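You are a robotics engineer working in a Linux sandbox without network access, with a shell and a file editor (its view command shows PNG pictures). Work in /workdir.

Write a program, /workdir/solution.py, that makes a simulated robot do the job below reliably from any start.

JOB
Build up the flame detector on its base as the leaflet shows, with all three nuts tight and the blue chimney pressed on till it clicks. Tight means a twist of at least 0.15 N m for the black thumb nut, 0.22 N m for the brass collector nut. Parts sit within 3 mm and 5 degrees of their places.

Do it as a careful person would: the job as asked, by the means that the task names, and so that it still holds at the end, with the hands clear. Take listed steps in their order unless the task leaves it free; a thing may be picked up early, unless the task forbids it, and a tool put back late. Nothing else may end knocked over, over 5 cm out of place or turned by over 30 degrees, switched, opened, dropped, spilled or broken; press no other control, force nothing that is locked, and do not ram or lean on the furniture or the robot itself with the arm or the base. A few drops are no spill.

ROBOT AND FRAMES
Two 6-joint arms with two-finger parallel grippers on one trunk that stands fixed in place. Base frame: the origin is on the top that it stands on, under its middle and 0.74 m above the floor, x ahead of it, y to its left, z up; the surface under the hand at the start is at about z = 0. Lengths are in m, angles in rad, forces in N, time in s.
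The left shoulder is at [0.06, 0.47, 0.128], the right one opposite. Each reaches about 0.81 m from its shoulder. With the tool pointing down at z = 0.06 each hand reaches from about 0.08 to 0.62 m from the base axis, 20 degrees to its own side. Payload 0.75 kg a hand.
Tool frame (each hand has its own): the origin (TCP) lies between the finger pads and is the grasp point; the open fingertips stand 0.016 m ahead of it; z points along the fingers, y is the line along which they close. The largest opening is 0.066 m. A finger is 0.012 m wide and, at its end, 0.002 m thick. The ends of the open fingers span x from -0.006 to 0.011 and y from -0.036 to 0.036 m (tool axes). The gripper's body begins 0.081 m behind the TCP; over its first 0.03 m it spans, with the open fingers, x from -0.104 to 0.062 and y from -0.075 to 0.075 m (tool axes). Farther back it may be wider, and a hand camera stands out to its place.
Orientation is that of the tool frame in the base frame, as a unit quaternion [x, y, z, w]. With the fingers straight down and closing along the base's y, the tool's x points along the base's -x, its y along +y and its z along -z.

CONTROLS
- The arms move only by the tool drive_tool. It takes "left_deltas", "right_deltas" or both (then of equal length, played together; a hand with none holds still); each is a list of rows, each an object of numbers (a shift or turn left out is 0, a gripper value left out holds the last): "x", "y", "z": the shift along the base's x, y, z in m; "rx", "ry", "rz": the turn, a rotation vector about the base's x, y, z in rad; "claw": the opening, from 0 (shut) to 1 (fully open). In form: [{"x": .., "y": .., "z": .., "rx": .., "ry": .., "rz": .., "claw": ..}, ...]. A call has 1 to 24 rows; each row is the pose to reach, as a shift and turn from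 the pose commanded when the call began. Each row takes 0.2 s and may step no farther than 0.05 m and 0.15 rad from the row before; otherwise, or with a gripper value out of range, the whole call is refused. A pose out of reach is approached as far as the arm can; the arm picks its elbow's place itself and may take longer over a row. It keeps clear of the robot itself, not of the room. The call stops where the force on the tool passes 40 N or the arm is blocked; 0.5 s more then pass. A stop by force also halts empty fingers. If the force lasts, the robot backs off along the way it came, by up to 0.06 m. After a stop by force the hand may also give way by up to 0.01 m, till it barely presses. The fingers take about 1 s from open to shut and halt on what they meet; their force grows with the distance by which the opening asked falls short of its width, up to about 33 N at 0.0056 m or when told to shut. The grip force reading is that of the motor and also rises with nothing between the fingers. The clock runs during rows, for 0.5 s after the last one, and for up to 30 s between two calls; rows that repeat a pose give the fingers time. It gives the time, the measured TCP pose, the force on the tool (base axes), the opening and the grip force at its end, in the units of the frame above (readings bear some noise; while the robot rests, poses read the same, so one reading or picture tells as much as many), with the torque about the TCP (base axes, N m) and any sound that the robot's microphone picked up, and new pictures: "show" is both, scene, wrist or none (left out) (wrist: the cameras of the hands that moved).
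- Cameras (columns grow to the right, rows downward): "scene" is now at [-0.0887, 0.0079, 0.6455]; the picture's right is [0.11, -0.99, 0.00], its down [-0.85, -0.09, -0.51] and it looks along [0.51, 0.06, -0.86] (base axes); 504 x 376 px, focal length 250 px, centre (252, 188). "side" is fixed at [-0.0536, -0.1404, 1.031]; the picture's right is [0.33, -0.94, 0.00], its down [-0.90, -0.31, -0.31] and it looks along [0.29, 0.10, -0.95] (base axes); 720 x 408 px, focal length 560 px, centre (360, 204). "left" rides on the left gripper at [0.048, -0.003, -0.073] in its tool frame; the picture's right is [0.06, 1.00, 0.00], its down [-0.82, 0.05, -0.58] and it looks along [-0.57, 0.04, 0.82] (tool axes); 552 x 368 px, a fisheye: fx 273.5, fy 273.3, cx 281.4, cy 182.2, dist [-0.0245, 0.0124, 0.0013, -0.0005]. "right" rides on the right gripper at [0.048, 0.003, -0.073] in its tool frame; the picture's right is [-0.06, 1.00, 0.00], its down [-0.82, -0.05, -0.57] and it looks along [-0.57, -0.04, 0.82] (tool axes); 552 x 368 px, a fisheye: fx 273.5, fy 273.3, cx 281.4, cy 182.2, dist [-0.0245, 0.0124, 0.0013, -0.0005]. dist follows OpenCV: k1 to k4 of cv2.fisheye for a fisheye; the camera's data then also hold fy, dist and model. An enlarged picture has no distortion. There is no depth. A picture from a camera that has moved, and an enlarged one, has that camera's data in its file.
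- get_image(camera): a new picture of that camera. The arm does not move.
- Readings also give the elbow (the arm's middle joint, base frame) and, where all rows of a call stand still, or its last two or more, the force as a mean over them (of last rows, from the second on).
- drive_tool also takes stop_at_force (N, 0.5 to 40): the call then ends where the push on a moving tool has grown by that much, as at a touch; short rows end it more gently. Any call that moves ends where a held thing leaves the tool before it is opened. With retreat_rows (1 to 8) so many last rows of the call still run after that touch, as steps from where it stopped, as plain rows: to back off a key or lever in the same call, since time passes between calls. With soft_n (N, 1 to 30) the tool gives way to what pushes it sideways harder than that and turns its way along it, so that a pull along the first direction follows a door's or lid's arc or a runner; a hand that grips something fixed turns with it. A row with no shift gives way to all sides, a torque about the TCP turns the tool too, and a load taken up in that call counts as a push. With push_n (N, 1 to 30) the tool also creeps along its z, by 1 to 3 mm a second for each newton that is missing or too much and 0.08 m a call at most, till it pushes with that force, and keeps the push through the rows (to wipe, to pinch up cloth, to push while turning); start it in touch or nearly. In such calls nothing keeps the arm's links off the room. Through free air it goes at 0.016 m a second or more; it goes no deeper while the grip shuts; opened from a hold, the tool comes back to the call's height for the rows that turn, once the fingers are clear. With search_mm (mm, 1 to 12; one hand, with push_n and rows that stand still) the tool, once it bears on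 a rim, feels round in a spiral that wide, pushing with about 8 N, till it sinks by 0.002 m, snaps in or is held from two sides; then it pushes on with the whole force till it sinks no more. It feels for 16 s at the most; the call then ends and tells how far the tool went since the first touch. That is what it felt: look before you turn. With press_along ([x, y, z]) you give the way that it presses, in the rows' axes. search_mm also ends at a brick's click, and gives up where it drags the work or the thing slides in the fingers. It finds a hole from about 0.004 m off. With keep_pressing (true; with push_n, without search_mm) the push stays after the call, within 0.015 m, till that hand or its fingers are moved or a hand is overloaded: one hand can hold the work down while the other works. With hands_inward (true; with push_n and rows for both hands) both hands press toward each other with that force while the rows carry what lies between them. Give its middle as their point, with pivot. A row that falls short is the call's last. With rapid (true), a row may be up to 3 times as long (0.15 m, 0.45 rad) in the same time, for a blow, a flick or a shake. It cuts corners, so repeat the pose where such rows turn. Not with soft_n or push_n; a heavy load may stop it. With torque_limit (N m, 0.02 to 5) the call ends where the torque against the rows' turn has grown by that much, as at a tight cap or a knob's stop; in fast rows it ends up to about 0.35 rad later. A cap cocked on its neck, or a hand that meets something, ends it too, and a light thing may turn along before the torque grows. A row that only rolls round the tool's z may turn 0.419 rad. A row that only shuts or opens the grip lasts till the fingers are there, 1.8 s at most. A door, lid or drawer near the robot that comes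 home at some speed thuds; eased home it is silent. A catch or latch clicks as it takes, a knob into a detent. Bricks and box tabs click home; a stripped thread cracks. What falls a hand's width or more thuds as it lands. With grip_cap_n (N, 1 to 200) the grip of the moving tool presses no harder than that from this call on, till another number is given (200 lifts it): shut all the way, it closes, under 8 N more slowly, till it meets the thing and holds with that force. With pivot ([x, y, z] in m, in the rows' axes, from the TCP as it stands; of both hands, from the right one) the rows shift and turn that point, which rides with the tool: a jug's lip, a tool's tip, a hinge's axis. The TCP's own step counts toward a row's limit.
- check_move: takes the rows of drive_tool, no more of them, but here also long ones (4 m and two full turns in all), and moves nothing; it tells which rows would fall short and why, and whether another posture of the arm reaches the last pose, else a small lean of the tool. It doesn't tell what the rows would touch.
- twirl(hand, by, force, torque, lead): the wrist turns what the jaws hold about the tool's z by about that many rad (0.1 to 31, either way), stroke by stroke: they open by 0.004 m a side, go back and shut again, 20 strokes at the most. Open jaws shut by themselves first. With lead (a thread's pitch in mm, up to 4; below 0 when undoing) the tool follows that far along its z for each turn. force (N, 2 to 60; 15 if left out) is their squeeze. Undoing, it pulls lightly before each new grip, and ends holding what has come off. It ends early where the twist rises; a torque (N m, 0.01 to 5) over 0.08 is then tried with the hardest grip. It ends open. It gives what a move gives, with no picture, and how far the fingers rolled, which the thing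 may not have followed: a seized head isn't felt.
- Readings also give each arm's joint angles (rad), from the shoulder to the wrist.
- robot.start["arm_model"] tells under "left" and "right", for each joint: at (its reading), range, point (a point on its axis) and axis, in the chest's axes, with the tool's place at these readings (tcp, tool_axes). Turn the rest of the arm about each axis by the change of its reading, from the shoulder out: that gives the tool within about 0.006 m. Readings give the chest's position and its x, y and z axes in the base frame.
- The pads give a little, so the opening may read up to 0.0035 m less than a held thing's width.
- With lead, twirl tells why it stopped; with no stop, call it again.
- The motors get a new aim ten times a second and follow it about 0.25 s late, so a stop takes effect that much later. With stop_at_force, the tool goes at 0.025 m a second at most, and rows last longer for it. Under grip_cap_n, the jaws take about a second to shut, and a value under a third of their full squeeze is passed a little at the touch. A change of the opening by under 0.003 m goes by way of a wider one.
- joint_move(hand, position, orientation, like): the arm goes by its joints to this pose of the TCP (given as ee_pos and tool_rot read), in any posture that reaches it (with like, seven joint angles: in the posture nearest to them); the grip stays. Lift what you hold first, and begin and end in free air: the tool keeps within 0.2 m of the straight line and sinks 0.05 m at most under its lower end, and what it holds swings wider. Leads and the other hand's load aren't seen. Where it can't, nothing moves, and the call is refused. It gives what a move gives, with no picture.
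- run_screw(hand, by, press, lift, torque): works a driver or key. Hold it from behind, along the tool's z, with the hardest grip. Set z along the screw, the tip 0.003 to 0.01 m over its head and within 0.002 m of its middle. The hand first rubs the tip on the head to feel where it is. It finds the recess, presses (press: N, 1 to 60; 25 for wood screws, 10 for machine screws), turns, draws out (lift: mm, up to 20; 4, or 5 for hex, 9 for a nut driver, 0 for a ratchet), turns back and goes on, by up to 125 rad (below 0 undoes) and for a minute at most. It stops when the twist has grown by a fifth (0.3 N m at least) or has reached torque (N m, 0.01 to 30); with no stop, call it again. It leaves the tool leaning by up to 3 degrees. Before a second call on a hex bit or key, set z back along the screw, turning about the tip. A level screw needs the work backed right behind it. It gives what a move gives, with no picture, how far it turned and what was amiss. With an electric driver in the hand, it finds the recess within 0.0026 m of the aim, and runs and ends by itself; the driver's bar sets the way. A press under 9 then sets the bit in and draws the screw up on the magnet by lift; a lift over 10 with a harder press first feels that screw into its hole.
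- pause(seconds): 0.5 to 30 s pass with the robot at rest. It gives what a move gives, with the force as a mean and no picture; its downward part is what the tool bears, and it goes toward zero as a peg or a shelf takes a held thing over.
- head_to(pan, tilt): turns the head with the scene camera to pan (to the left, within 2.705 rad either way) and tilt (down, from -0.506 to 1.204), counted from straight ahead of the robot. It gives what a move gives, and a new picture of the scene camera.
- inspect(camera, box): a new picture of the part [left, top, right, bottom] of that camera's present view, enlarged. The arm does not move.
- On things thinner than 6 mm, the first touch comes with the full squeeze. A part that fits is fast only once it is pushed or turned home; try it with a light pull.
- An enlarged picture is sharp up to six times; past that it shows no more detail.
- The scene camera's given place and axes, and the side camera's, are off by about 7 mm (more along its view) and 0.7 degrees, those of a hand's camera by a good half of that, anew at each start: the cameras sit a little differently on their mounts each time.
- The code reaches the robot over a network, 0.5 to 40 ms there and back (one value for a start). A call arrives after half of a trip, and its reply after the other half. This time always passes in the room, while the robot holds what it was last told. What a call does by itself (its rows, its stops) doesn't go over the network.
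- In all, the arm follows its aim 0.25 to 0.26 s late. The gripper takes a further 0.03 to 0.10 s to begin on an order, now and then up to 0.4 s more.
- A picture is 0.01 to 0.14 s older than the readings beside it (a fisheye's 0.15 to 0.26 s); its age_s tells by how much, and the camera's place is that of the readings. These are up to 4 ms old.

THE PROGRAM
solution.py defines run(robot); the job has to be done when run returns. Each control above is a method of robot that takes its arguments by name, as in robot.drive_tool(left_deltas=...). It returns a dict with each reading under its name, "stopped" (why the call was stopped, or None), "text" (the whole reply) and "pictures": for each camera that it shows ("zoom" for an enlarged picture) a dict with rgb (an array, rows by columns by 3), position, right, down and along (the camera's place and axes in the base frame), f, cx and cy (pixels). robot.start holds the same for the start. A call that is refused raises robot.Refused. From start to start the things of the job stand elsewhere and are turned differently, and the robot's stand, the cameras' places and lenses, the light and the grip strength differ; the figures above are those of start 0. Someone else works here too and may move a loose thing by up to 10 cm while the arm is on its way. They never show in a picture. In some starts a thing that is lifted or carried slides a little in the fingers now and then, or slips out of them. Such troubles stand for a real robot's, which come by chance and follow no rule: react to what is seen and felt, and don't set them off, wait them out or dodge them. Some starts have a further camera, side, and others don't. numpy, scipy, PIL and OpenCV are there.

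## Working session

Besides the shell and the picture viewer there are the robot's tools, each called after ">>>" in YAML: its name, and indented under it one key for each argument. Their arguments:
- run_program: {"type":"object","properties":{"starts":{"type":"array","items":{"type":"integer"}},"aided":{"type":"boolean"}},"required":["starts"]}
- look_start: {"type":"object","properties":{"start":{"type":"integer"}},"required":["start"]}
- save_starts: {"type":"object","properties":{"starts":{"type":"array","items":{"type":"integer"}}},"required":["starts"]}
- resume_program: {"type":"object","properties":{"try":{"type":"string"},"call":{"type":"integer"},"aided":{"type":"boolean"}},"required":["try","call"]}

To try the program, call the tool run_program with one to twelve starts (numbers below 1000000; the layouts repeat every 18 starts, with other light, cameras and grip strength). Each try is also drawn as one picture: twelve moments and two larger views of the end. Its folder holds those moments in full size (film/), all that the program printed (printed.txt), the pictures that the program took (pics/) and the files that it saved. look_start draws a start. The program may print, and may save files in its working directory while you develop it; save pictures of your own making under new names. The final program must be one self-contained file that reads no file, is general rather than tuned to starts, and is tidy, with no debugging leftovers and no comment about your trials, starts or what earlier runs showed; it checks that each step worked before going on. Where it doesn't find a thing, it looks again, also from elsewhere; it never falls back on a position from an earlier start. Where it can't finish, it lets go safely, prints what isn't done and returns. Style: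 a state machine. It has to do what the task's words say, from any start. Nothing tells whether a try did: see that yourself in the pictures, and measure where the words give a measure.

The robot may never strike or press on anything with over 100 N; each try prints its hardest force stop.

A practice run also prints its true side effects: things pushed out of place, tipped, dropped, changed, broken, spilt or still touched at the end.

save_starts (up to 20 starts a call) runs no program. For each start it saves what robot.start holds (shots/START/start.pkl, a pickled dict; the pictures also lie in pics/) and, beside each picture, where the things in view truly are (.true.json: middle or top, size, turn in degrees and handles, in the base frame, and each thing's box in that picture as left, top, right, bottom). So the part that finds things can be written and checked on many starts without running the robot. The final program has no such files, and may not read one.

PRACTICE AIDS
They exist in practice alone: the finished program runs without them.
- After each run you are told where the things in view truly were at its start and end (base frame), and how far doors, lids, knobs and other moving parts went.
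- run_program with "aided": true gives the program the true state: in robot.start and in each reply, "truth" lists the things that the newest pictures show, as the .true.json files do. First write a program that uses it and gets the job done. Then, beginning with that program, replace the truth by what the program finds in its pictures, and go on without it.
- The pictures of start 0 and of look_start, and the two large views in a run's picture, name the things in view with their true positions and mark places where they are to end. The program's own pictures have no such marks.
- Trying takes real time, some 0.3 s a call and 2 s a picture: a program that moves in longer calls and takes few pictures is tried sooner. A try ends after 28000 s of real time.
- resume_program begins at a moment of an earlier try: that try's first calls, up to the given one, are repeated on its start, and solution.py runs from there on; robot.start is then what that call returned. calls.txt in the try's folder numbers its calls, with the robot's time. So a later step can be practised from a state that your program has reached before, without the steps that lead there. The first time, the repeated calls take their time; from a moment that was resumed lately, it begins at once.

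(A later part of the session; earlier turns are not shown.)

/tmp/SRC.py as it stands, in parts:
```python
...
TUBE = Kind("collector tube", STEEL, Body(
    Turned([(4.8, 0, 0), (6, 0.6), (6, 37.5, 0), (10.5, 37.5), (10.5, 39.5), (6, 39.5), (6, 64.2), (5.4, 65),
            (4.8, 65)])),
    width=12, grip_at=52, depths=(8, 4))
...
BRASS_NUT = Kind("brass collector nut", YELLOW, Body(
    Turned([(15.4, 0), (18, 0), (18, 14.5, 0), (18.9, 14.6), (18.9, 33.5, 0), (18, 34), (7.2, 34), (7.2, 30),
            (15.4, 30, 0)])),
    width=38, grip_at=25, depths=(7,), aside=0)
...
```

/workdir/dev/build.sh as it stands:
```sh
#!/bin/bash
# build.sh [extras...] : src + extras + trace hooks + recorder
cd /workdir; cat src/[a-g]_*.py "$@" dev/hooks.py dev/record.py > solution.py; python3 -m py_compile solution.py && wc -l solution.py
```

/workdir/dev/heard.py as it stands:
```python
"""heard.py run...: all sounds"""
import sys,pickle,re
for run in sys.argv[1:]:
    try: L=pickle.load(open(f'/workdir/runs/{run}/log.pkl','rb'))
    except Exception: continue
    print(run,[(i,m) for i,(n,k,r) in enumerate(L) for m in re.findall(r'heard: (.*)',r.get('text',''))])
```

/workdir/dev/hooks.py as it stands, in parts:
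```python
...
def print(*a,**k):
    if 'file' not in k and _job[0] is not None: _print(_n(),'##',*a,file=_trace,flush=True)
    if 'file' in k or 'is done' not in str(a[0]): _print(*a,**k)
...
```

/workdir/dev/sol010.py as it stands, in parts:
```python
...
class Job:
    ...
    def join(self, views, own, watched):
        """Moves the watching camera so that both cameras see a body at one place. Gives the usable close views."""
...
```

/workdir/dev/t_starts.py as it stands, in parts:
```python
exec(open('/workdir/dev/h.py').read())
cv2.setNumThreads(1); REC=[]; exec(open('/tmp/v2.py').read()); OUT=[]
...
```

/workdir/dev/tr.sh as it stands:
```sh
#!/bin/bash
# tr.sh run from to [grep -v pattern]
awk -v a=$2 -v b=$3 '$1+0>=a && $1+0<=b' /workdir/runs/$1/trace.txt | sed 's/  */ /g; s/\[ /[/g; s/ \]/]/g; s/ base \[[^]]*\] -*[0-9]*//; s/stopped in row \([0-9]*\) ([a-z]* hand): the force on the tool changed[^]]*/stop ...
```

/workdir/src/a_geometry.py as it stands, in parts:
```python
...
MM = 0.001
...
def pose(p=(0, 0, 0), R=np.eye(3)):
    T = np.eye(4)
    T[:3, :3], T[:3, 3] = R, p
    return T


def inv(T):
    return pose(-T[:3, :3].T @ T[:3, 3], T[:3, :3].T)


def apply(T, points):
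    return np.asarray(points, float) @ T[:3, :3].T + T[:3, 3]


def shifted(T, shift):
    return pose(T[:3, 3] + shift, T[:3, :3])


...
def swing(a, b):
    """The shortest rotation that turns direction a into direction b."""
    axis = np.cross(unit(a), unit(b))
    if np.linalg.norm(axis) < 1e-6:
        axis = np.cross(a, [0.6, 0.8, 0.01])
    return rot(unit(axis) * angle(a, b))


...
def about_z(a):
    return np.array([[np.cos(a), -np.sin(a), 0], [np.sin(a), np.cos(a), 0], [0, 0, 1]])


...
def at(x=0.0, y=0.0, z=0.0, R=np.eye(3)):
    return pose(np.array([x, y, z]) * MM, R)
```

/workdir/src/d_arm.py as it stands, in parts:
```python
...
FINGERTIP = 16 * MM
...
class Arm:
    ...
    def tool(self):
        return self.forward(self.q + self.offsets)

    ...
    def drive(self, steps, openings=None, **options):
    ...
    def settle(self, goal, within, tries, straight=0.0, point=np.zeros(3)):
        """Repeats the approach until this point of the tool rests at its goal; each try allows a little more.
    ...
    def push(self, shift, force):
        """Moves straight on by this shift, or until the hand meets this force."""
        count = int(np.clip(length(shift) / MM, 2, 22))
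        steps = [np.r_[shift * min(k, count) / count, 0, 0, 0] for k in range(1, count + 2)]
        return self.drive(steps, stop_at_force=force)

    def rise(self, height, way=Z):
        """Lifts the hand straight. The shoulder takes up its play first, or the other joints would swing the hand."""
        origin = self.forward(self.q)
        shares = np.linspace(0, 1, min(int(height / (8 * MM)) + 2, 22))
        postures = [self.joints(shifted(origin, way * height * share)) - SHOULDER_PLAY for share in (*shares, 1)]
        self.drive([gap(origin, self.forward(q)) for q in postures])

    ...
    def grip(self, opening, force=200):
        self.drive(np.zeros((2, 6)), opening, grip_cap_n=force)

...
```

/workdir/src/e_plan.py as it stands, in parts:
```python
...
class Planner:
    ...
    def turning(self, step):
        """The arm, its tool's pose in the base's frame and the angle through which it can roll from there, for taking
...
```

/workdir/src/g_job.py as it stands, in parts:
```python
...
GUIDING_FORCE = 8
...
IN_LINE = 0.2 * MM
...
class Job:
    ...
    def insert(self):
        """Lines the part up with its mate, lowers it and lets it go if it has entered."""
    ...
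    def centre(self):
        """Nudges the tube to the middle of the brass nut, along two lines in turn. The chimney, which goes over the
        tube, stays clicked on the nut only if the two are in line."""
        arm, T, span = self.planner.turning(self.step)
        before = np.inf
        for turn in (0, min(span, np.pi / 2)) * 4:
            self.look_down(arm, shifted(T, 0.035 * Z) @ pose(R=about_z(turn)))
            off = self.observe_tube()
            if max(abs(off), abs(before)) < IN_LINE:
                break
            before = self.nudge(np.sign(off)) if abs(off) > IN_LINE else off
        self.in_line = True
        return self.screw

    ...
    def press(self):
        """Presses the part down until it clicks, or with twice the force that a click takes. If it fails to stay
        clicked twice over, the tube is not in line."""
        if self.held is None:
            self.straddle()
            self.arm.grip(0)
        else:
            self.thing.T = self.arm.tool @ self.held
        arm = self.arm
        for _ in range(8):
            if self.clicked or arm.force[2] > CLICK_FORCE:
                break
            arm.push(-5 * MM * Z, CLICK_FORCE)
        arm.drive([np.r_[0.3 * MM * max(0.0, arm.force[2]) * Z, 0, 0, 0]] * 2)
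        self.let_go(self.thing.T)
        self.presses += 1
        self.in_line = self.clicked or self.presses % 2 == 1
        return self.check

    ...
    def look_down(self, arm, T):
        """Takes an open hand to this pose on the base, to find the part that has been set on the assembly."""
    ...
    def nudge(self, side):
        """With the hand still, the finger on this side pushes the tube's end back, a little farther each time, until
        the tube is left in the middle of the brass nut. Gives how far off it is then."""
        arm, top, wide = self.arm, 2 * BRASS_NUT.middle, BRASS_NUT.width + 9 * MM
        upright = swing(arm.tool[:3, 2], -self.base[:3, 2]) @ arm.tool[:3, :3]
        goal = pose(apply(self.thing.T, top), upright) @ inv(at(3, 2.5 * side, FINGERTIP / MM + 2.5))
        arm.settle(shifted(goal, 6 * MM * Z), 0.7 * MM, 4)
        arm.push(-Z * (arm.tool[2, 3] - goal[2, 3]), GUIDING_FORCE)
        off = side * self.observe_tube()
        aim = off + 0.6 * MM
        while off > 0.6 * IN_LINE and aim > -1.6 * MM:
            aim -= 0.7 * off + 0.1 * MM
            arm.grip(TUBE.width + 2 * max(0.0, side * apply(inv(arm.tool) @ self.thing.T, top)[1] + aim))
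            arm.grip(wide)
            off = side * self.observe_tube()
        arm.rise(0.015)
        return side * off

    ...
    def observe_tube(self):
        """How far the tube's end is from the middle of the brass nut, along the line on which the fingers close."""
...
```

```bash
cd /workdir; for r in 103 106; do echo "== $r"; awk '/== CENTRE/{p++} /== SCREW/{if(p)p=100} p==1' runs/020_start$r/trace.txt | sed 's/  */ /g; s/\[ /[/g; s/ \]/]/g; s/raw y [^ ]* //; s/xy \[[^]]*\]//; s/sup [^ ]* [^ ]*//' | cut -c1-120 | head -${N:-75}; done; grep -n "BRASS_NUT\|TUBE" src/b_parts.py
```

```text
== 103
525 == CENTRE 8 left t 1107.7
531 placed [0.63, 0.64, (0.58, 0.53)] p [-0.2 1.1 88.3] tilt 0.5 yaw 0.0 
532 tube off -1.00 x 0.47  above 6.7  top in tool [2.5 -0.3 32.]
535 settle calls 3 miss [-0.1 -0.7 -0.3] [-0. -0.1 0.1]
536 push [-0. -0. -6.3] went [0.2 -0.1 -6.9] F [0.8 -0.6 1.4] w 47.1 [] 
537 tube off -1.00 x 0.36  above 6.6  top in tool [3.3 -2.6 19.2]
538 grip 18.81 w 18.9 g 0.0 []
540 tube off -0.57 x 0.44  above 6.8  top in tool [3.7 -3.1 17.4]
541 grip 18.76 w 18.9 g 0.0 []
543 tube off -0.18 x 0.42  above 6.8  top in tool [4.2 -3.4 16.9]
544 grip 18.94 w 19.1 g 0.2 []
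546 tube off -0.17 x 0.40  above 6.7  top in tool [5.1 -5.5 16.8]
549 tube off -0.16 x 0.40  above 6.7  top in tool [5.7 -4.6 16.6]
550 grip 20.44 w 20.2 g 0.0 []
552 tube off -0.17 x 0.38  above 6.7  top in tool [5.3 -5.3 17.]
553 grip 21.41 w 20.8 g 0.1 []
555 tube off -0.16 x 0.40  above 6.7  top in tool [5.3 -4.2 16.6]
556 grip 18.74 w 19.3 g 0.7 []
558 tube off -0.17 x 0.37  above 6.7  top in tool [5.5 -4.9 16.9]
559 grip 19.86 w 19.8 g 0.1 []
561 tube off -0.15 x 0.35  above 6.7  top in tool [4.5 -3.5 16.6]
562 grip 16.52 w 16.2 g 0.1 []
564 tube off -0.15 x 0.33  above 6.7  top in tool [5.6 -4.3 16.7]
565 grip 17.65 w 18.0 g 0.3 []
567 tube off -0.16 x 0.34  above 6.6  top in tool [5.4 -4.6 16.7]
568 grip 17.93 w 18.2 g 0.0 []
570 tube off -0.16 x 0.33  above 6.6  top in tool [5.1 -5. 16.8]
571 rise 15 went [-0.7 1.2 14.5] w 47.2 []
577 placed [0.65, 0.67, (0.6, 0.58)] p [-0.1 0.6 88.6] tilt 0.4 yaw 0.0 
578 tube off -0.47 x -0.30  above 6.6  top in tool [0.3 -0.2 43.3]
579 settle calls 1 miss [0.2 0.2 -0.1] [-0.1 -0.1 0.1]
580 push [-0. -0. -6.1] went [0.2 -0.6 -6.6] F [0.2 -1.2 2.6] w 47.2 [] 
581 tube off -0.47 x -0.32  above 6.6  top in tool [4.1 -2.6 18.9]
582 grip 18.63 w 18.0 g 0.1 []
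584 tube off -0.27 x -0.32  above 6.7  top in tool [3.5 -2.4 16.6]
585 grip 17.72 w 18.3 g 0.5 []
587 tube off -0.34 x -0.31  above 6.6  top in tool [2.4 -4.1 16.4]
588 grip 20.36 w 20.3 g 0.1 []
590 tube off -0.36 x -0.31  above 6.6  top in tool [2.6 -4.1 16.5]
591 grip 19.74 w 20.3 g 0.7 []
593 tube off -0.81 x -0.44  above 6.6  top in tool [3. -4.6 16.1]
596 tube off -0.81 x -0.43  above 6.7  top in tool [3.9 -0.7 15.7]
599 tube off -0.81 x -0.46  above 6.6  top in tool [3.8 -0.8 15.5]
600 rise 15 went [-0.1 2.3 15.3] w 46.8 []
606 placed [0.65, 0.63, (0.56, 0.61)] p [-0.2 0.6 88.4] tilt 0.4 yaw 0.0 
607 tube off -0.27 x 0.66  above 6.6  top in tool [3.6 2.4 48.6]
611 settle calls 4 miss [0.3 -0.9 2.7] [-0.4 -0.1 0.]
612 push [-0. -0. -3.3] went [0.4 -0.7 -2.9] F [0.6 -1.3 2.3] w 46.8 [] 
613 tube off -0.28 x 0.58  above 6.5  top in tool [3.7 -2.9 20.2]
614 grip 18.96 w 19.1 g 0.1 []
616 tube off -0.26 x 0.66  above 6.7  top in tool [4.1 -3.4 19.4]
617 grip 19.38 w 19.2 g 0.0 []
619 tube off -0.26 x 0.64  above 6.7  top in tool [3.8 -4.3 18.7]
620 grip 20.52 w 20.0 g 0.0 []
622 tube off -0.25 x 0.65  above 6.7  top in tool [4.3 -3.4 18.3]
623 grip 18.19 w 17.8 g 0.3 []
625 tube off -0.26 x 0.64  above 6.7  top in tool [4.2 -3.8 17.8]
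626 grip 18.58 w 18.0 g 0.0 []
628 tube off -0.19 x 0.55  above 6.7  top in tool [4.5 -3.9 17.6]
629 grip 18.16 w 18.3 g 0.0 []
631 tube off -0.19 x 0.54  above 6.7  top in tool [4.2 -3.8 17.1]
632 grip 17.59 w 17.4 g 0.4 []
634 tube off -0.16 x 0.49  above 6.7  top in tool [4.4 -4.4 16.9]
635 grip 18.37 w 18.3 g 0.3 []
637 tube off -0.13 x 0.42  above 6.7  top in tool [4.4 -4.2 16.9]
638 grip 17.63 w 17.4 g 0.7 []
640 tube off -0.11 x 0.39  above 6.7  top in tool [4.5 -4. 16.8]
641 rise 15 went [-0.3 1.6 16.3] w 47.2 []
647 placed [0.65, 0.67, (0.6, 0.59)] p [-0.1 0.6 88.5] tilt 0.4 yaw 0.1 
648 tube off -0.52 x -0.23  above 6.6  top in tool [0. 1. 43.5]
650 settle calls 2 miss [-0.5 -0.2 -1.6] [-0.1 0.1 0.]
651 push [-0. -0. -7.6] went [1.6 0.3 -9.2] F [0.9 -0.1 1.5] w 47.2 [] 
652 tube off -0.53 x -0.34  above 6.5  top in tool [3.3 -4.4 18.3]
655 tube off -0.54 x -0.25  above 6.7  top in tool [2.8 -4.9 16.7]
658 tube off -0.49 x -0.23  above 6.7  top in tool [1.7 -11.7 16.7]
== 106
504 == CENTRE 8 left t 1033.0
510 placed [0.58, 0.57, (0.5, 0.66)] p [1. 0.8 88.3] tilt 0.6 yaw 0.1 
511 tube off 0.06 x 0.47  above 6.0  top in tool [-4.6 -0.1 32.2]
517 placed [0.57, 0.62, (0.55, 0.65)] p [0.9 0.4 88.2] tilt 0.4 yaw 0.1 
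518 tube off -0.58 x 0.03  above 6.2  top in tool [1.3 1.1 34.1]
519 settle calls 1 miss [0.3 -0. -1.2] [0.1 -0. -0.3]
520 push [-0. -0. -7.2] went [-0.1 0.4 -8.4] F [0.3 -1.3 1.4] w 46.9 [] 
521 tube off -0.60 x -0.07  above 6.0  top in tool [2.8 -2. 18.3]
522 grip 17.49 w 16.9 g 0.0 []
524 tube off 0.32 x 0.07  above 6.2  top in tool [2.5 -2.1 16.6]
525 rise 15 went [-0.6 1.4 12.9] w 47.2 []
531 placed [0.57, 0.59, (0.53, 0.65)] p [0.5 0.6 88.4] tilt 0.2 yaw -0.2 
532 tube off 0.09 x -0.38  above 6.2  top in tool [-2.1 0.2 44.4]
538 placed [0.58, 0.63, (0.56, 0.62)] p [0.3 0.5 88.9] tilt 0.1 yaw 0.1 
539 tube off 0.34 x 0.00  above 6.0  top in tool [0.8 1.8 35.1]
541 settle calls 2 miss [0.6 0.4 0.4] [-0.2 0.1 -0.]
542 push [-0. -0. -5.6] went [0.3 0.2 -5.7] F [-0.6 -0.8 2.4] w 47.2 [] 
543 tube off 0.35 x -0.08  above 5.9  top in tool [3.6 3.3 19.5]
544 grip 19.69 w 20.0 g 0.0 []
546 tube off 0.34 x 0.02  above 6.1  top in tool [2.9 2.9 17.9]
547 grip 18.15 w 17.6 g 0.0 []
549 tube off -0.78 x -0.00  above 6.1  top in tool [2.3 2.7 16.9]
550 rise 15 went [-0.3 1.5 14.7] w 47.0 []
556 placed [0.58, 0.59, (0.5, 0.67)] p [0.6 0.5 88.] tilt 0.3 yaw 0.0 
557 tube off 0.09 x 0.72  above 6.1  top in tool [-0.4 0.6 44.3]
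563 placed [0.58, 0.62, (0.54, 0.64)] p [0.6 0.6 88.1] tilt 0.2 yaw 0.0 
564 tube off -0.77 x 0.05  above 6.1  top in tool [-0.9 2.4 34.3]
568 settle calls 4 miss [0.3 -0.4 -0.6] [-0.1 -0. 0.1]
569 push [-0. -0. -6.6] went [0.3 -0.9 -6.3] F [0. -0.8 1.7] w 47.0 [] 
570 tube off -0.79 x -0.08  above 5.9  top in tool [3.6 -2.3 20.5]
571 grip 18.23 w 17.8 g 0.1 []
573 tube off 0.24 x 0.07  above 6.1  top in tool [3.4 -2.7 18.7]
574 rise 15 went [-1.3 2.8 11.8] w 47.3 []
580 placed [0.58, 0.59, (0.53, 0.66)] p [0.5 0.6 88.5] tilt 0.2 yaw -0.1 
581 tube off 0.12 x -0.30  above 6.2  top in tool [-2. 1.4 45.2]
587 placed [0.58, 0.66, (0.56, 0.62)] p [0.4 0.5 89.] tilt 0.1 yaw 0.1 
588 tube off 0.26 x 0.02  above 6.0  top in tool [0.7 3.4 34.7]
592 settle calls 4 miss [0.4 0.1 -0.9] [0. -0.1 0.1]
593 push [-0. -0. -6.9] went [0.7 -0.2 -7.4] F [0.1 -1.5 1.3] w 47.3 [] 
594 tube off 0.26 x -0.05  above 5.9  top in tool [3.5 2.9 19.1]
595 grip 18.75 w 19.3 g 0.0 []
597 tube off 0.26 x 0.03  above 6.1  top in tool [2.6 2.6 16.8]
598 grip 17.68 w 18.0 g 0.0 []
600 tube off 0.26 x 0.02  above 6.1  top in tool [1.5 2.5 16.1]
601 grip 16.76 w 17.4 g 0.1 []
603 tube off -0.62 x -0.01  above 6.0  top in tool [2.5 4. 15.8]
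604 rise 15 went [0.9 1.5 14.5] w 46.9 []
108:TUBE = Kind("collector tube", STEEL, Body(
112:TUBE_END = Body(Turned([(4.8, -10, 0), (6, -10, 0), (6, -0.8), (5.4, 0), (4.8, 0)]))
113:BRASS_NUT = Kind("brass collector nut", YELLOW, Body(
143:         Step(TUBE, 64.5, 65, 102, mate=5),
145:         Step(BRASS_NUT, 86, 90, 99.5, clear=129.5, mate=2, twist=0.22, clamps=True),
```

```bash
cd /workdir; python3 - <<'E'
import sys,re
sys.path.insert(0,'/workdir/dev'); from ed import *
sub('g_job.py','''        for turn in (0, min(span, np.pi / 2)) * 4:
            self.look_down(arm, shifted(T, 0.035 * Z) @ pose(R=about_z(turn)))
            off = self.observe_tube()
            if max(abs(off), abs(before)) < IN_LINE:
                break
''','''        for turn, within in zip((0, min(span, np.pi / 2)) * 8, np.linspace(IN_LINE, 1.7 * IN_LINE, 16)):
            self.look_down(arm, shifted(T, 0.035 * Z) @ pose(R=about_z(turn)))
            off = self.observe_tube()
            if max(abs(off), abs(before)) < within:
                break
''')
sub('g_job.py','''inv(at(3, 2.5 * side, FINGERTIP / MM + 2.5))''','''inv(at(3, 2.5 * side, FINGERTIP / MM + 3))''')
sub('g_job.py','''        off = side * self.observe_tube()
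        aim = off + 0.6 * MM
        while off > 0.6 * IN_LINE and aim > -1.6 * MM:
            aim -= 0.7 * off + 0.1 * MM
            arm.grip(TUBE.width + 2 * max(0.0, side * apply(inv(arm.tool) @ self.thing.T, top)[1] + aim))
            arm.grip(wide)
''','''        arm.ease(2.5 * MM)
        off = side * self.observe_tube()
        for aim in np.arange(off + MM, -1.6 * MM, -0.25 * MM):
            _, aside, ahead = apply(inv(arm.tool) @ self.thing.T, top)
            if off < 0.6 * IN_LINE or ahead < FINGERTIP + 0.8 * MM:
                break
            arm.grip(TUBE.width + 2 * max(0.0, side * aside + aim))
            arm.grip(wide)
''')
sub('g_job.py','''        arm.drive([np.r_[0.3 * MM * max(0.0, arm.force[2]) * Z, 0, 0, 0]] * 2)
''','''        arm.ease(0.3 * MM * max(0.0, arm.force[2]))
''')
sub('d_arm.py','''    def rise(self, height, way=Z):
''','''    def ease(self, height):
        """Takes back some of a push down, so that the hand no longer presses or creeps on."""
        self.drive([np.r_[height * Z, 0, 0, 0]] * 2)

    def rise(self, height, way=Z):
''')
E
cat > dev/x_nudge.py <<'E'


# ---- dev only: sweeps of the finger against the tube, in several variants ----
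_X={}
_centre=Job.centre
def _sweep(j,side,variant,ease):
    arm, top, wide = j.arm, 2 * BRASS_NUT.middle, BRASS_NUT.width + 9 * MM
    upright = swing(arm.tool[:3, 2], -j.base[:3, 2]) @ arm.tool[:3, :3]
    goal = pose(apply(j.thing.T, top), upright) @ inv(at(3, 2.5 * side, FINGERTIP / MM + 3))
    arm.settle(shifted(goal, 6 * MM * Z), 0.7 * MM, 4)
    arm.push(-Z * (arm.tool[2, 3] - goal[2, 3]), GUIDING_FORCE)
    arm.ease(ease*MM)
    off = side * j.observe_tube(); rows=[(9,off/MM,*(apply(inv(arm.tool) @ j.thing.T, top)[1:]/MM))]
    for aim in np.arange(off + MM, -1.6 * MM, -0.25 * MM):
        _, aside, ahead = apply(inv(arm.tool) @ j.thing.T, top)
        if off < -0.35*MM or ahead < FINGERTIP + 0.8 * MM: break
        w=TUBE.width + 2 * max(0.0, side * aside + aim)
        if variant==0: arm.grip(w)
        if variant==1: arm.drive(np.zeros((4,6)),[w+3.3*MM]*2+[w]*2,grip_cap_n=200)
        if variant==2: arm.drive(np.zeros((6,6)),w,grip_cap_n=3)
        arm.grip(wide)
        off = side * j.observe_tube(); rows.append((aim/MM,off/MM,*(apply(inv(arm.tool) @ j.thing.T, top)[1:]/MM)))
    arm.rise(0.015)
    with open('sweeps.txt','a') as f: f.write(repr((int(side),variant,ease,np.round(rows,2).tolist()))+'\n')
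def centre(j):
    if not _X.get('done'):
        _X['done']=True
        arm,T,span=j.planner.turning(j.step); k=0
        for turn in (0,min(span,np.pi/2)):
            j.look_down(arm, shifted(T, 0.035 * Z) @ pose(R=about_z(turn)))
            for _ in range(3 if turn==0 else 6):
                off=j.observe_tube()
                _sweep(j,np.sign(off),k%3,(2.5,4)[k%2]); k+=1
    return _centre(j)
Job.centre=centre
E
python3 dev/unused.py; awk 'length>120' src/*.py; dev/build.sh dev/x_nudge.py
```

```text
unused []
undefined set()
nearly_from_the_top 1192 {'arm'}
edges 258 {'eye'}
edges 308 {'spacing', 'eye'}
2522 solution.py
```

>>> run_program:
  starts: [106,109,103,107]

```text
start 106: the program ran to its end; ended at 1626 s after 869 calls; force stops 0; side effects: none; picture: runs/021_start106/film.png
truly, at the start (base frame, m): flame jet middle [0.216, 0.437, 0.02], turned 151.0 degrees; red gasket middle [0.224, 0.348, 0.019], turned -90.0 degrees; detector housing middle [0.144, 0.223, 0.032], turned -14.0 degrees; white insulator middle [0.135, -0.364, 0.006], turned -52.0 degrees; collector tube middle [0.135, 0.151, 0.033], turned -58.0 degrees; white insulator middle [0.305, -0.281, 0.016], turned 136.0 degrees; black thumb nut middle [0.313, -0.176, 0.017], turned -70.0 degrees; black thumb nut middle [0.364, -0.293, 0.007], turned 122.0 degrees; brass collector nut middle [0.141, -0.039, 0.017], turned 61.0 degrees; blue chimney middle [0.156, -0.233, 0.014], turned -70.0 degrees; housing board middle [0.26, 0.31, 0.013], turned -90.0 degrees; collector board middle [0.26, -0.19, 0.016], turned -90.0 degrees; detector leaflet middle [0.527, -0.132, 0.133], turned -82.0 degrees; teal t-shirt middle [0.558, 0.241, 0.054]; white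 laundry tub middle [0.56, 0.23, 0.038], turned -90.0 degrees; detector base middle [0.255, 0.06, 0.03], turned -90.0 degrees
truly, at the end (base frame, m): flame jet middle [0.255, 0.061, 0.052], turned 90.0 degrees; red gasket middle [0.254, 0.06, 0.045], turned -90.0 degrees; detector housing middle [0.253, 0.06, 0.072], turned -90.0 degrees; white insulator middle [0.255, 0.06, 0.114], turned 155.0 degrees; collector tube middle [0.255, 0.06, 0.1], turned -59.0 degrees; white insulator middle [0.255, 0.06, 0.1], turned -30.0 degrees; black thumb nut middle [0.262, 0.012, 0.059], turned -30.0 degrees; black thumb nut middle [0.263, 0.108, 0.059], turned -139.0 degrees; brass collector nut middle [0.255, 0.06, 0.107], turned 94.0 degrees; blue chimney middle [0.255, 0.06, 0.138], turned -41.0 degrees; housing board middle [0.26, 0.31, 0.013], turned -90.0 degrees; collector board middle [0.26, -0.19, 0.016], turned -90.0 degrees; teal t-shirt middle [0.558, 0.241, 0.054]; white laundry tub middle [0.56, 0.23, 0.038], turned -90.0 degrees; detector base middle [0.255, 0.061, 0.03], turned -90.0 degrees; detector leaflet middle [0.527, -0.132, 0.133], turned -82.0 degrees
Step 10: the blue chimney is not where it was seen.
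The flame detector is built up.
calls 870 wall 2691 cpu 309

start 109: the program ran to its end; ended at 1937 s after 1037 calls; force stops 0; side effects: none; picture: runs/021_start109/film.png
truly, at the start (base frame, m): flame jet middle [0.128, -0.146, 0.02], turned 19.0 degrees; red gasket middle [0.219, 0.25, 0.019], turned -90.0 degrees; detector housing middle [0.355, 0.296, 0.033], turned -78.0 degrees; white insulator middle [0.371, -0.218, 0.006], turned -19.0 degrees; collector tube middle [0.174, 0.004, 0.033], turned 105.0 degrees; white insulator middle [0.297, -0.422, 0.006], turned 141.0 degrees; black thumb nut middle [0.236, -0.155, 0.007], turned -107.0 degrees; black thumb nut middle [0.185, -0.328, 0.017], turned -7.0 degrees; brass collector nut middle [0.37, -0.096, 0.017], turned 29.0 degrees; blue chimney middle [0.183, -0.266, 0.024], turned -142.0 degrees; detector base middle [0.255, -0.04, 0.03], turned -90.0 degrees; collector board middle [0.26, -0.29, 0.016], turned -90.0 degrees; detector leaflet middle [0.571, -0.238, 0.133], turned -99.0 degrees; housing board middle [0.255, 0.212, 0.013], turned -90.0 degrees; teal t-shirt middle [0.558, 0.141, 0.054]; white laundry tub middle [0.56, 0.13, 0.038], turned -90.0 degrees
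truly, at the end (base frame, m): flame jet middle [0.253, -0.042, 0.052], turned 28.0 degrees; red gasket middle [0.254, -0.042, 0.045], turned -91.0 degrees; detector housing middle [0.252, -0.042, 0.072], turned -91.0 degrees; white insulator middle [0.254, -0.042, 0.1], turned 9.0 degrees; collector tube middle [0.254, -0.041, 0.1], turned 105.0 degrees; white insulator middle [0.254, -0.041, 0.114], turned 126.0 degrees; black thumb nut middle [0.262, 0.005, 0.059], turned 3.0 degrees; black thumb nut middle [0.26, -0.091, 0.059], turned -21.0 degrees; brass collector nut middle [0.254, -0.042, 0.107], turned -3.0 degrees; blue chimney middle [0.254, -0.042, 0.138], turned -146.0 degrees; collector board middle [0.26, -0.29, 0.016], turned -90.0 degrees; housing board middle [0.255, 0.212, 0.013], turned -90.0 degrees; detector leaflet middle [0.571, -0.238, 0.133], turned -99.0 degrees
The blue chimney does not sit right.
The flame detector is built up.
calls 1038 wall 3354 cpu 381

start 103: the program ran to its end; ended at 1941 s after 1077 calls; force stops 0; side effects: none; picture: runs/021_start103/film.png
truly, at the start (base frame, m): flame jet middle [0.244, 0.289, 0.03], turned -74.0 degrees; red gasket middle [0.237, 0.367, 0.019], turned -91.0 degrees; detector housing middle [0.341, 0.334, 0.036], turned 177.0 degrees; white insulator middle [0.129, -0.328, 0.006], turned 98.0 degrees; collector tube middle [0.205, -0.398, 0.033], turned -126.0 degrees; white insulator middle [0.307, -0.343, 0.006], turned -111.0 degrees; black thumb nut middle [0.358, 0.069, 0.007], turned 138.0 degrees; black thumb nut middle [0.304, -0.063, 0.011], turned -2.0 degrees; brass collector nut middle [0.356, -0.211, 0.022], turned -7.0 degrees; blue chimney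 middle [0.374, -0.118, 0.014], turned -23.0 degrees; collector board middle [0.26, -0.19, 0.016], turned -90.0 degrees; detector leaflet middle [0.541, -0.172, 0.133], turned -95.0 degrees; teal t-shirt middle [0.558, 0.241, 0.054]; housing board middle [0.272, 0.328, 0.013], turned -91.0 degrees; detector base middle [0.255, 0.06, 0.03], turned -90.0 degrees; white laundry tub middle [0.56, 0.23, 0.038], turned -90.0 degrees
truly, at the end (base frame, m): flame jet middle [0.254, 0.062, 0.052], turned -49.0 degrees; red gasket middle [0.254, 0.061, 0.045], turned -90.0 degrees; detector housing middle [0.252, 0.063, 0.072], turned -91.0 degrees; white insulator middle [0.254, 0.063, 0.114], turned -122.0 degrees; collector tube middle [0.254, 0.063, 0.1], turned -46.0 degrees; white insulator middle [0.254, 0.062, 0.1], turned -91.0 degrees; black thumb nut middle [0.262, 0.014, 0.059], turned 143.0 degrees; black thumb nut middle [0.262, 0.11, 0.059], turned 174.0 degrees; brass collector nut middle [0.254, 0.063, 0.107], turned 8.0 degrees; blue chimney middle [0.254, 0.063, 0.138], turned -24.0 degrees; housing board middle [0.272, 0.328, 0.013], turned -91.0 degrees; collector board middle [0.26, -0.19, 0.016], turned -90.0 degrees; teal t-shirt middle [0.558, 0.241, 0.054]; white laundry tub middle [0.56, 0.23, 0.038], turned -90.0 degrees; detector base middle [0.254, 0.062, 0.03], turned -90.0 degrees; detector leaflet middle [0.541, -0.172, 0.133], turned -95.0 degrees
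Step 7: no hand can get at the collector tube.
Step 7: no hand can get at the collector tube.
The flame detector is built up.
calls 1078 wall 3186 cpu 371

start 107: the program ran to its end; ended at 1733 s after 985 calls; force stops 0; side effects: none; picture: runs/021_start107/film.png
truly, at the start (base frame, m): flame jet middle [0.148, 0.333, 0.02], turned -17.0 degrees; red gasket middle [0.224, 0.348, 0.019], turned -90.0 degrees; detector housing middle [0.142, 0.19, 0.032], turned -120.0 degrees; white insulator middle [0.169, -0.186, 0.006], turned 71.0 degrees; collector tube middle [0.348, 0.152, 0.033], turned 40.0 degrees; white insulator middle [0.227, -0.132, 0.016], turned -6.0 degrees; black thumb nut middle [0.169, 0.038, 0.007], turned 46.0 degrees; black thumb nut middle [0.348, 0.035, 0.007], turned -32.0 degrees; brass collector nut middle [0.363, -0.133, 0.022], turned 94.0 degrees; blue chimney middle [0.167, -0.012, 0.014], turned 28.0 degrees; housing board middle [0.26, 0.31, 0.013], turned -90.0 degrees; collector board middle [0.264, -0.204, 0.016], turned -88.0 degrees; detector leaflet middle [0.557, -0.152, 0.133], turned -94.0 degrees; teal t-shirt middle [0.558, 0.241, 0.054]; white laundry tub middle [0.56, 0.23, 0.038], turned -90.0 degrees
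truly, at the end (base frame, m): flame jet middle [0.255, 0.062, 0.052], turned -29.0 degrees; red gasket middle [0.255, 0.062, 0.045], turned -90.0 degrees; detector housing middle [0.253, 0.061, 0.072], turned -90.0 degrees; white insulator middle [0.255, 0.061, 0.114], turned 114.0 degrees; collector tube middle [0.255, 0.061, 0.1], turned 23.0 degrees; white insulator middle [0.256, 0.061, 0.1], turned 98.0 degrees; black thumb nut middle [0.263, 0.013, 0.059], turned 130.0 degrees; black thumb nut middle [0.263, 0.109, 0.059], turned -136.0 degrees; brass collector nut middle [0.256, 0.061, 0.107], turned 136.0 degrees; blue chimney middle [0.256, 0.061, 0.138], turned 73.0 degrees; housing board middle [0.26, 0.31, 0.013], turned -90.0 degrees; collector board middle [0.264, -0.204, 0.016], turned -88.0 degrees; teal t-shirt middle [0.558, 0.241, 0.054]; white laundry tub middle [0.56, 0.23, 0.038], turned -90.0 degrees; detector base middle [0.255, 0.061, 0.03], turned -90.0 degrees; detector leaflet middle [0.557, -0.152, 0.133], turned -94.0 degrees
The flame detector is built up.
calls 986 wall 2881 cpu 287
```

```bash
cd /workdir; python3 - <<'E'
import numpy as np
for r in (106,109,103,107):
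    print('==',r)
    for l in open(f'runs/021_start{r}/sweeps.txt'):
        side,v,e,rows=eval(l); rows=np.array(rows)
        print('s%+d V%d e%.1f'%(side,v,e),'z %.1f>%.1f'%(rows[0,3],rows[-1,3]),'ysd %.2f'%np.diff(rows[:,2]).std() if len(rows)>1 else '','last aim %.2f'%rows[-1,0],' '.join('%.2f'%o for o in rows[:,1]))
E
for r in 106 109 103 107; do echo "== $r"; grep -n "##" runs/021_start$r/trace.txt | grep -v "is done"; done; python3 dev/heard.py 021_start106 021_start109 021_start103 021_start107
```

```text
== 106
s-1 V0 e2.5 z 17.6>16.8 ysd 0.01 last aim 0.40 0.15 0.17 0.18 0.17 0.18
s-1 V1 e4.0 z 20.8>19.3 ysd 0.22 last aim -0.32 0.18 0.18 -0.19 -0.18 -0.19 -0.18 -0.19 -0.39
s+1 V2 e2.5 z 19.7>16.8 ysd 0.86 last aim 0.69 0.44 0.41 0.41 0.28 -0.11
s-1 V0 e4.0 z 19.3>18.7 ysd 0.28 last aim 0.25 0.25 0.26 0.26 0.26 0.26 -0.44
s+1 V1 e2.5 z 18.8>16.9 ysd 0.28 last aim -0.30 0.45 0.45 0.45 0.45 -0.25 -0.25 -0.25 -0.25 -0.44
s-1 V2 e4.0 z 18.8>17.9 ysd 0.15 last aim 0.70 0.45 0.45 0.46 0.45 -0.44
s+1 V0 e2.5 z 19.1>17.1 ysd 0.48 last aim -0.04 0.46 0.45 0.45 0.45 0.45 0.01 0.01 -0.41
s-1 V1 e4.0 z 18.6>18.5 ysd 0.08 last aim 0.42 0.42 0.42 0.42 0.42 0.42 -0.40
s+1 V2 e2.5 z 20.1>17.8 ysd 0.60 last aim 0.66 0.41 0.40 0.41 0.40 -0.44
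== 109
s-1 V0 e2.5 z 19.3>17.2 ysd 0.44 last aim -1.51 0.24 0.24 0.24 0.24 0.25 0.25 0.25 0.04 0.04 -0.06 -0.06 -0.06 -0.05
s+1 V1 e4.0 z 18.1>17.9 ysd 0.16 last aim -0.68 0.07 0.07 0.07 0.07 0.07 0.07 -0.22 -0.24 -0.74
s-1 V2 e2.5 z 17.8>16.7 ysd 0.00 last aim 1.75 0.75 -0.06
s+1 V0 e4.0 z 20.4>19.6 ysd 0.32 last aim -1.53 0.22 0.24 0.23 0.23 0.23 0.23 -0.02 -0.02 -0.02 -0.02 -0.02 -0.02 -0.03
s-1 V1 e2.5 z 18.5>16.5 ysd 0.52 last aim 0.28 0.03 0.04 0.04 -0.14 -0.14
s+1 V2 e4.0 z 19.5>17.6 ysd 0.18 last aim -1.59 0.16 0.16 0.16 0.16 0.16 0.16 0.16 -0.11 -0.14 -0.16 -0.17 -0.34 -0.81
s-1 V0 e2.5 z 18.6>16.8 ysd 0.42 last aim 0.82 0.82 0.82 0.79 0.79 0.79 0.79
s-1 V1 e4.0 z 19.0>17.5 ysd 0.33 last aim -1.47 0.78 0.78 0.79 0.79 0.79 0.78 0.57 0.57 0.13 0.08 -0.07 -0.17 -0.17 -0.17 -0.16
s+1 V2 e2.5 z 18.6>16.6 ysd 0.00 last aim 1.18 0.18 0.18
== 103
s+1 V0 e2.5 z 20.2>18.4 ysd 0.06 last aim -0.62 0.13 0.11 0.10 0.11 0.10 0.09 0.10 -0.11 -0.53
s-1 V1 e4.0 z 20.9>20.2 ysd 0.16 last aim -1.45 0.55 0.55 0.55 0.55 0.55 0.54 0.25 0.04 -0.03 -0.19 -0.18 -0.19 -0.17 -0.24
s+1 V2 e2.5 z 19.0>16.8 ysd 0.48 last aim 0.27 0.27 0.25 0.26 0.26 -0.03 -0.26
s-1 V0 e4.0 z 20.6>20.0 ysd 0.33 last aim -1.50 0.50 0.34 0.34 0.34 0.34 0.34 0.34 0.15 0.15 0.11 0.02 0.01 0.02 0.05
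s-1 V1 e2.5 z 19.9>16.8 ysd 0.39 last aim -1.46 0.04 0.04 0.04 0.04 0.04 0.05 0.04 0.03 0.00 -0.12 -0.14 -0.20
s+1 V2 e4.0 z 18.4>17.9 ysd 0.11 last aim -0.28 0.22 0.22 0.22 0.08 0.08 -0.20 -0.20 -0.57
s-1 V0 e2.5 z 18.2>16.7 ysd 0.27 last aim 0.58 0.58 0.58 0.58 0.58 0.58 0.58
s-1 V1 e4.0 z 18.2>18.7 ysd 0.15 last aim -1.42 0.58 0.58 0.59 0.58 0.58 0.55 0.52 -0.00 -0.04 -0.08 -0.19 -0.19 -0.20 -0.19
s+1 V2 e2.5 z 19.2>17.3 ysd 0.09 last aim 0.21 0.21 0.20 0.20 0.21 0.20 -0.49
== 107
s-1 V0 e2.5 z 20.4>17.5 ysd 0.18 last aim -1.53 0.72 0.74 0.74 0.74 0.74 0.75 0.51 0.41 0.36 -0.03 -0.03 -0.02 -0.03 -0.03 -0.03
s+1 V1 e4.0 z 18.2>17.8 ysd 0.30 last aim -0.45 0.05 0.04 0.04 0.03 0.03 0.03 -0.30 -0.52
s-1 V2 e2.5 z 19.4>16.9 ysd 0.18 last aim -1.49 0.51 0.11 0.11 0.11 0.11 0.11 0.08 0.07 0.08 0.07 -0.01 -0.00 -0.00 -0.00
s-1 V0 e4.0 z 19.9>19.7 ysd 0.05 last aim -1.59 0.16 0.17 0.17 0.17 0.17 0.17 0.11 0.09 -0.29 -0.30 -0.30 -0.30 -0.37
s+1 V1 e2.5 z 19.8>17.0 ysd 0.20 last aim -1.38 0.37 0.38 0.38 0.22 0.22 0.07 0.02 0.02 -0.30 -0.31 -0.31 -0.32 -0.32
s-1 V2 e4.0 z 19.8>18.2 ysd 0.08 last aim -0.42 0.33 0.33 0.33 0.33 0.33 0.33 0.33 0.33 -0.39
s+1 V0 e2.5 z 20.0>18.5 ysd 0.58 last aim 0.65 0.40 0.39 0.40 0.39 -0.36
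s-1 V1 e4.0 z 19.2>18.2 ysd 0.03 last aim -0.62 0.38 0.38 0.38 0.38 0.38 0.38 0.38 0.02 -0.04 -0.38
s+1 V2 e2.5 z 19.5>17.5 ysd 0.23 last aim -0.35 0.40 0.39 0.40 0.11 0.10 0.09 0.09 0.09 -0.36
== 106
506:817 ## Step 10: the blue chimney is not where it was seen.
537:869 ## The flame detector is built up.
538:869 ## calls 870 wall 2691 cpu 309
== 109
555:903 ## The blue chimney does not sit right.
647:1037 ## The flame detector is built up.
648:1037 ## calls 1038 wall 3354 cpu 381
== 103
299:425 ## Step 7: no hand can get at the collector tube.
309:440 ## Step 7: no hand can get at the collector tube.
640:1077 ## The flame detector is built up.
641:1077 ## calls 1078 wall 3186 cpu 371
== 107
604:985 ## The flame detector is built up.
605:985 ## calls 986 wall 2881 cpu 287
021_start106 [(858, 'snap')]
021_start109 [(911, 'pop'), (1026, 'snap')]
021_start103 [(1066, 'snap')]
021_start107 [(973, 'snap')]
```

```bash
cd /workdir; awk '/== SCREW/{n++} {print}' runs/021_start109/trace.txt | grep -n "== " | awk -F: '{print $2}' | awk '$1>500' | tr '\n' ';' | cut -c1-1500; echo; W=200 dev/tr.sh 021_start109 820 935 "grip|roll" | sed 's/raw y [^ ]* //; s/xy \[[^]]*\]//; s/sup [^ ]* [^ ]*//' | tail -75
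```

```text
503 == CENTRE 8 right t 1033.7;804 == SCREW 8 right t 1421.0;834 == CHECK 8 right t 1496.5;838 == CHOOSE 9 right t 1496.5;840 == PICK 9 right t 1508.2;847 == CARRY 9 right t 1524.2;848 == HOVER 9 right t 1524.2;853 == INSERT 9 right t 1529.2;864 == PRESS 9 right t 1552.6;875 == CHECK 9 right t 1579.8;879 == PRESS 9 right t 1579.8;899 == CHECK 9 right t 1624.8;903 == PICK 9 right t 1624.8;911 == CARRY 9 right t 1646.2;912 == HOVER 9 right t 1646.2;912 == SET_DOWN 9 right t 1646.2;917 == CHOOSE 9 right t 1662.0;917 == LOOSEN 9 right t 1662.0;942 == CENTRE 8 right t 1734.3;955 == SCREW 8 right t 1748.0;990 == CHECK 8 right t 1836.7;994 == CHOOSE 9 right t 1836.7;997 == PICK 9 right t 1849.6;1006 == CARRY 9 right t 1870.7;1007 == HOVER 9 right t 1870.7;1012 == INSERT 9 right t 1875.5;1025 == PRESS 9 right t 1903.6;1030 == CHECK 9 right t 1919.1;1034 == FINISH 10 right t 1919.1;

833 rise 41 went [0.1 -0.4 43] w 46.1
834 == CHECK 8 right t 1496.5
838 placed [0.55, 0.62, (0.52, 0.62)] p [0.3 0.3 86] tilt 0.5 yaw -0.2 
838 ## Step 9 is done: the brass collector nut is in its place.
838 == CHOOSE 9 right t 1496.5
838 plan 0.0 right lean 0 tool [-0.01, -0.01, -1.0] open 35 cpu 0.1
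840 exam blue chimney True 0.70 mid [183.5 -265 24.5] tilt 0 moved [3.8 1.2 0.5]
840 == PICK 9 right t 1508.2
840 plan 0.0 right lean 0 tool [-0.0, -0.0, -1.0] open 35 cpu 0.1
843 exam blue chimney True 0.69 mid [183.2 -264.6 24.2] tilt 0 moved [-0.3 0.3 -0.3]
844 settle calls 1 miss [-0.1 0.9 -0.6] [0.4 -0.2 0.2]
845 push [0 0 -22.6] went [-0.9 1.2 -21.9] F [-0.4 1.2 2.6] w 35.0 
847 rise 25 went [-1.6 -4.4 23.2] w 18.7
847 == CARRY 9 right t 1524.2
848 in hand 0.64 held [1.7 0 9.1] axis [0.3 0.1] change [0 -0.1 -0.6] [0.1 0.2 0] w 18.7
848 == HOVER 9 right t 1524.2
853 obs [0.52, 0.6, (0.56, 0.6)] p [4.6 3.1 148.6] tilt 1.8 yaw -0.2 change [0 0 0.1] [0 0 0] 
853 == INSERT 9 right t 1529.2
854 settle calls 1 miss [1 -0.6 -0.5] [0.1 -0.1 -0.1]
858 obs [0.51, 0.63, (0.55, 0.61)] p [-1 0.6 133.3] tilt 0.1 yaw 0.0 change [0 0 0] [0 0 0] 
859 settle calls 1 miss [0.2 -0.3 1.7] [0 0.2 0.4]
860 push [-0.1 -0.1 -11.8] went [0.1 0 -9.8] F [1.2 3 4.4] w 18.7 
864 obs [0.52, 0.6, (0.55, 0.61)] p [-0.1 0.6 120.9] tilt 0.2 yaw -0.1 change [0 0 0] [0 0.1 0] 
864 == PRESS 9 right t 1552.6
865 push [0 0 -5] went [-0.1 0 -1.1] F [0.8 -0.7 13.3] w 18.7 
866 push [0 0 -5] went [0 -0.2 -0.7] F [0.4 -0.8 15.5] w 18.7 
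867 push [0 0 -5] went [0.3 0.8 -2.7] F [0.9 -0.3 16.1] w 18.6 
868 push [0 0 -5] went [0.4 0.4 -2.7] F [-0.2 -1.9 18.4] w 18.6 
869 push [0 0 -5] went [-0.1 -0.1 0] F [-0.4 -1.7 23.4] w 18.6 
870 push [0 0 -5] went [-0.1 0 0] F [-1.7 -6.6 29.6] w 18.6 
871 push [0 0 -5] went [0 0 -0.1] F [-4.3 -9.5 37.1] w 18.6 
874 rise 44 went [0.7 -4.8 30.2] w 27.7
875 == CHECK 9 right t 1579.8
879 placed [0.53, 0.63, (0.56, 0.65)] p [0.1 0.1 119.9] tilt 0.4 yaw -0.1 
879 == PRESS 9 right t 1579.8
884 placed [0.53, 0.54, (0.53, 0.66)] p [0.1 0.1 119.9] tilt 0.4 yaw -0.1 
887 settle calls 1 miss [-0.4 0.2 -1.1] [0 0.2 0]
888 push [0 0 -22.3] went [-0.7 0 -22.3] F [0.4 0.8 2.2] w 28.8 
890 push [0 0 -5] went [-0.2 0.3 0.1] F [0.7 0.9 13.1] w 18.8 
891 push [0 0 -5] went [0.3 0.2 -1.6] F [0.6 1.1 15.8] w 18.6 
892 push [0 0 -5] went [0.4 0.7 -3.1] F [0.5 1.5 16.5] w 18.5 
893 push [0 0 -5] went [0 0.4 -1.8] F [0.2 -0.4 19.5] w 18.5 
894 push [0 0 -5] went [-0.1 -0.1 -0.1] F [-1 -0.7 24.4] w 18.5 
895 push [0 0 -5] went [0 0 0] F [-1.1 -4.3 31.5] w 18.5 
898 rise 42 went [0.5 -4.8 31.3] w 27.6
899 == CHECK 9 right t 1624.8
903 placed [0.52, 0.6, (0.55, 0.66)] p [0.1 0.1 120] tilt 0.4 yaw 0.1 
903 ## The blue chimney does not sit right.
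903 == PICK 9 right t 1624.8
903 plan 0.0 right lean 0 tool [-0.0, -0.0, -1.0] open 35 cpu 0.1
906 exam blue chimney True 0.73 mid [251 -39.4 138.1] tilt 0 moved [-0.2 0.3 0.1]
908 settle calls 2 miss [-0.4 0.2 2.3] [0.1 -0.2 0.1]
909 push [0 0 -19.7] went [-1.8 0.1 -17.8] F [0.6 0.8 2] w 34.5 
911 rise 23 went [-1.4 0.1 19.7] w 18.8 ['heard: pop']
911 == CARRY 9 right t 1646.2
912 in hand 0.67 held [1.3 -0.1 9.1] axis [0.5 0.3] change [-0.2 -0.2 -1.9] [0.3 -0.2 0] w 18.8
912 == HOVER 9 right t 1646.2
912 == SET_DOWN 9 right t 1646.2
914 push [0 0 -36.2] went [-1.7 0.8 -33.5] F [0.3 0 6.4] w 18.8 
916 rise 38 went [-1.2 -2.5 33.4] w 27.8
917 == CHOOSE 9 right t 1662.0
917 == LOOSEN 9 right t 1662.0
923 placed [0.54, 0.66, (0.53, 0.6)] p [0.3 0.2 86.1] tilt 0.5 yaw -0.0 
926 settle calls 1 miss [0.1 -0.1 -0.1] [-0.2 0.2 -0.1]
927 push [0 0 -19.1] went [-0.8 0.1 -18.3] F [0.2 0.8 2.3] w 47.0 
```

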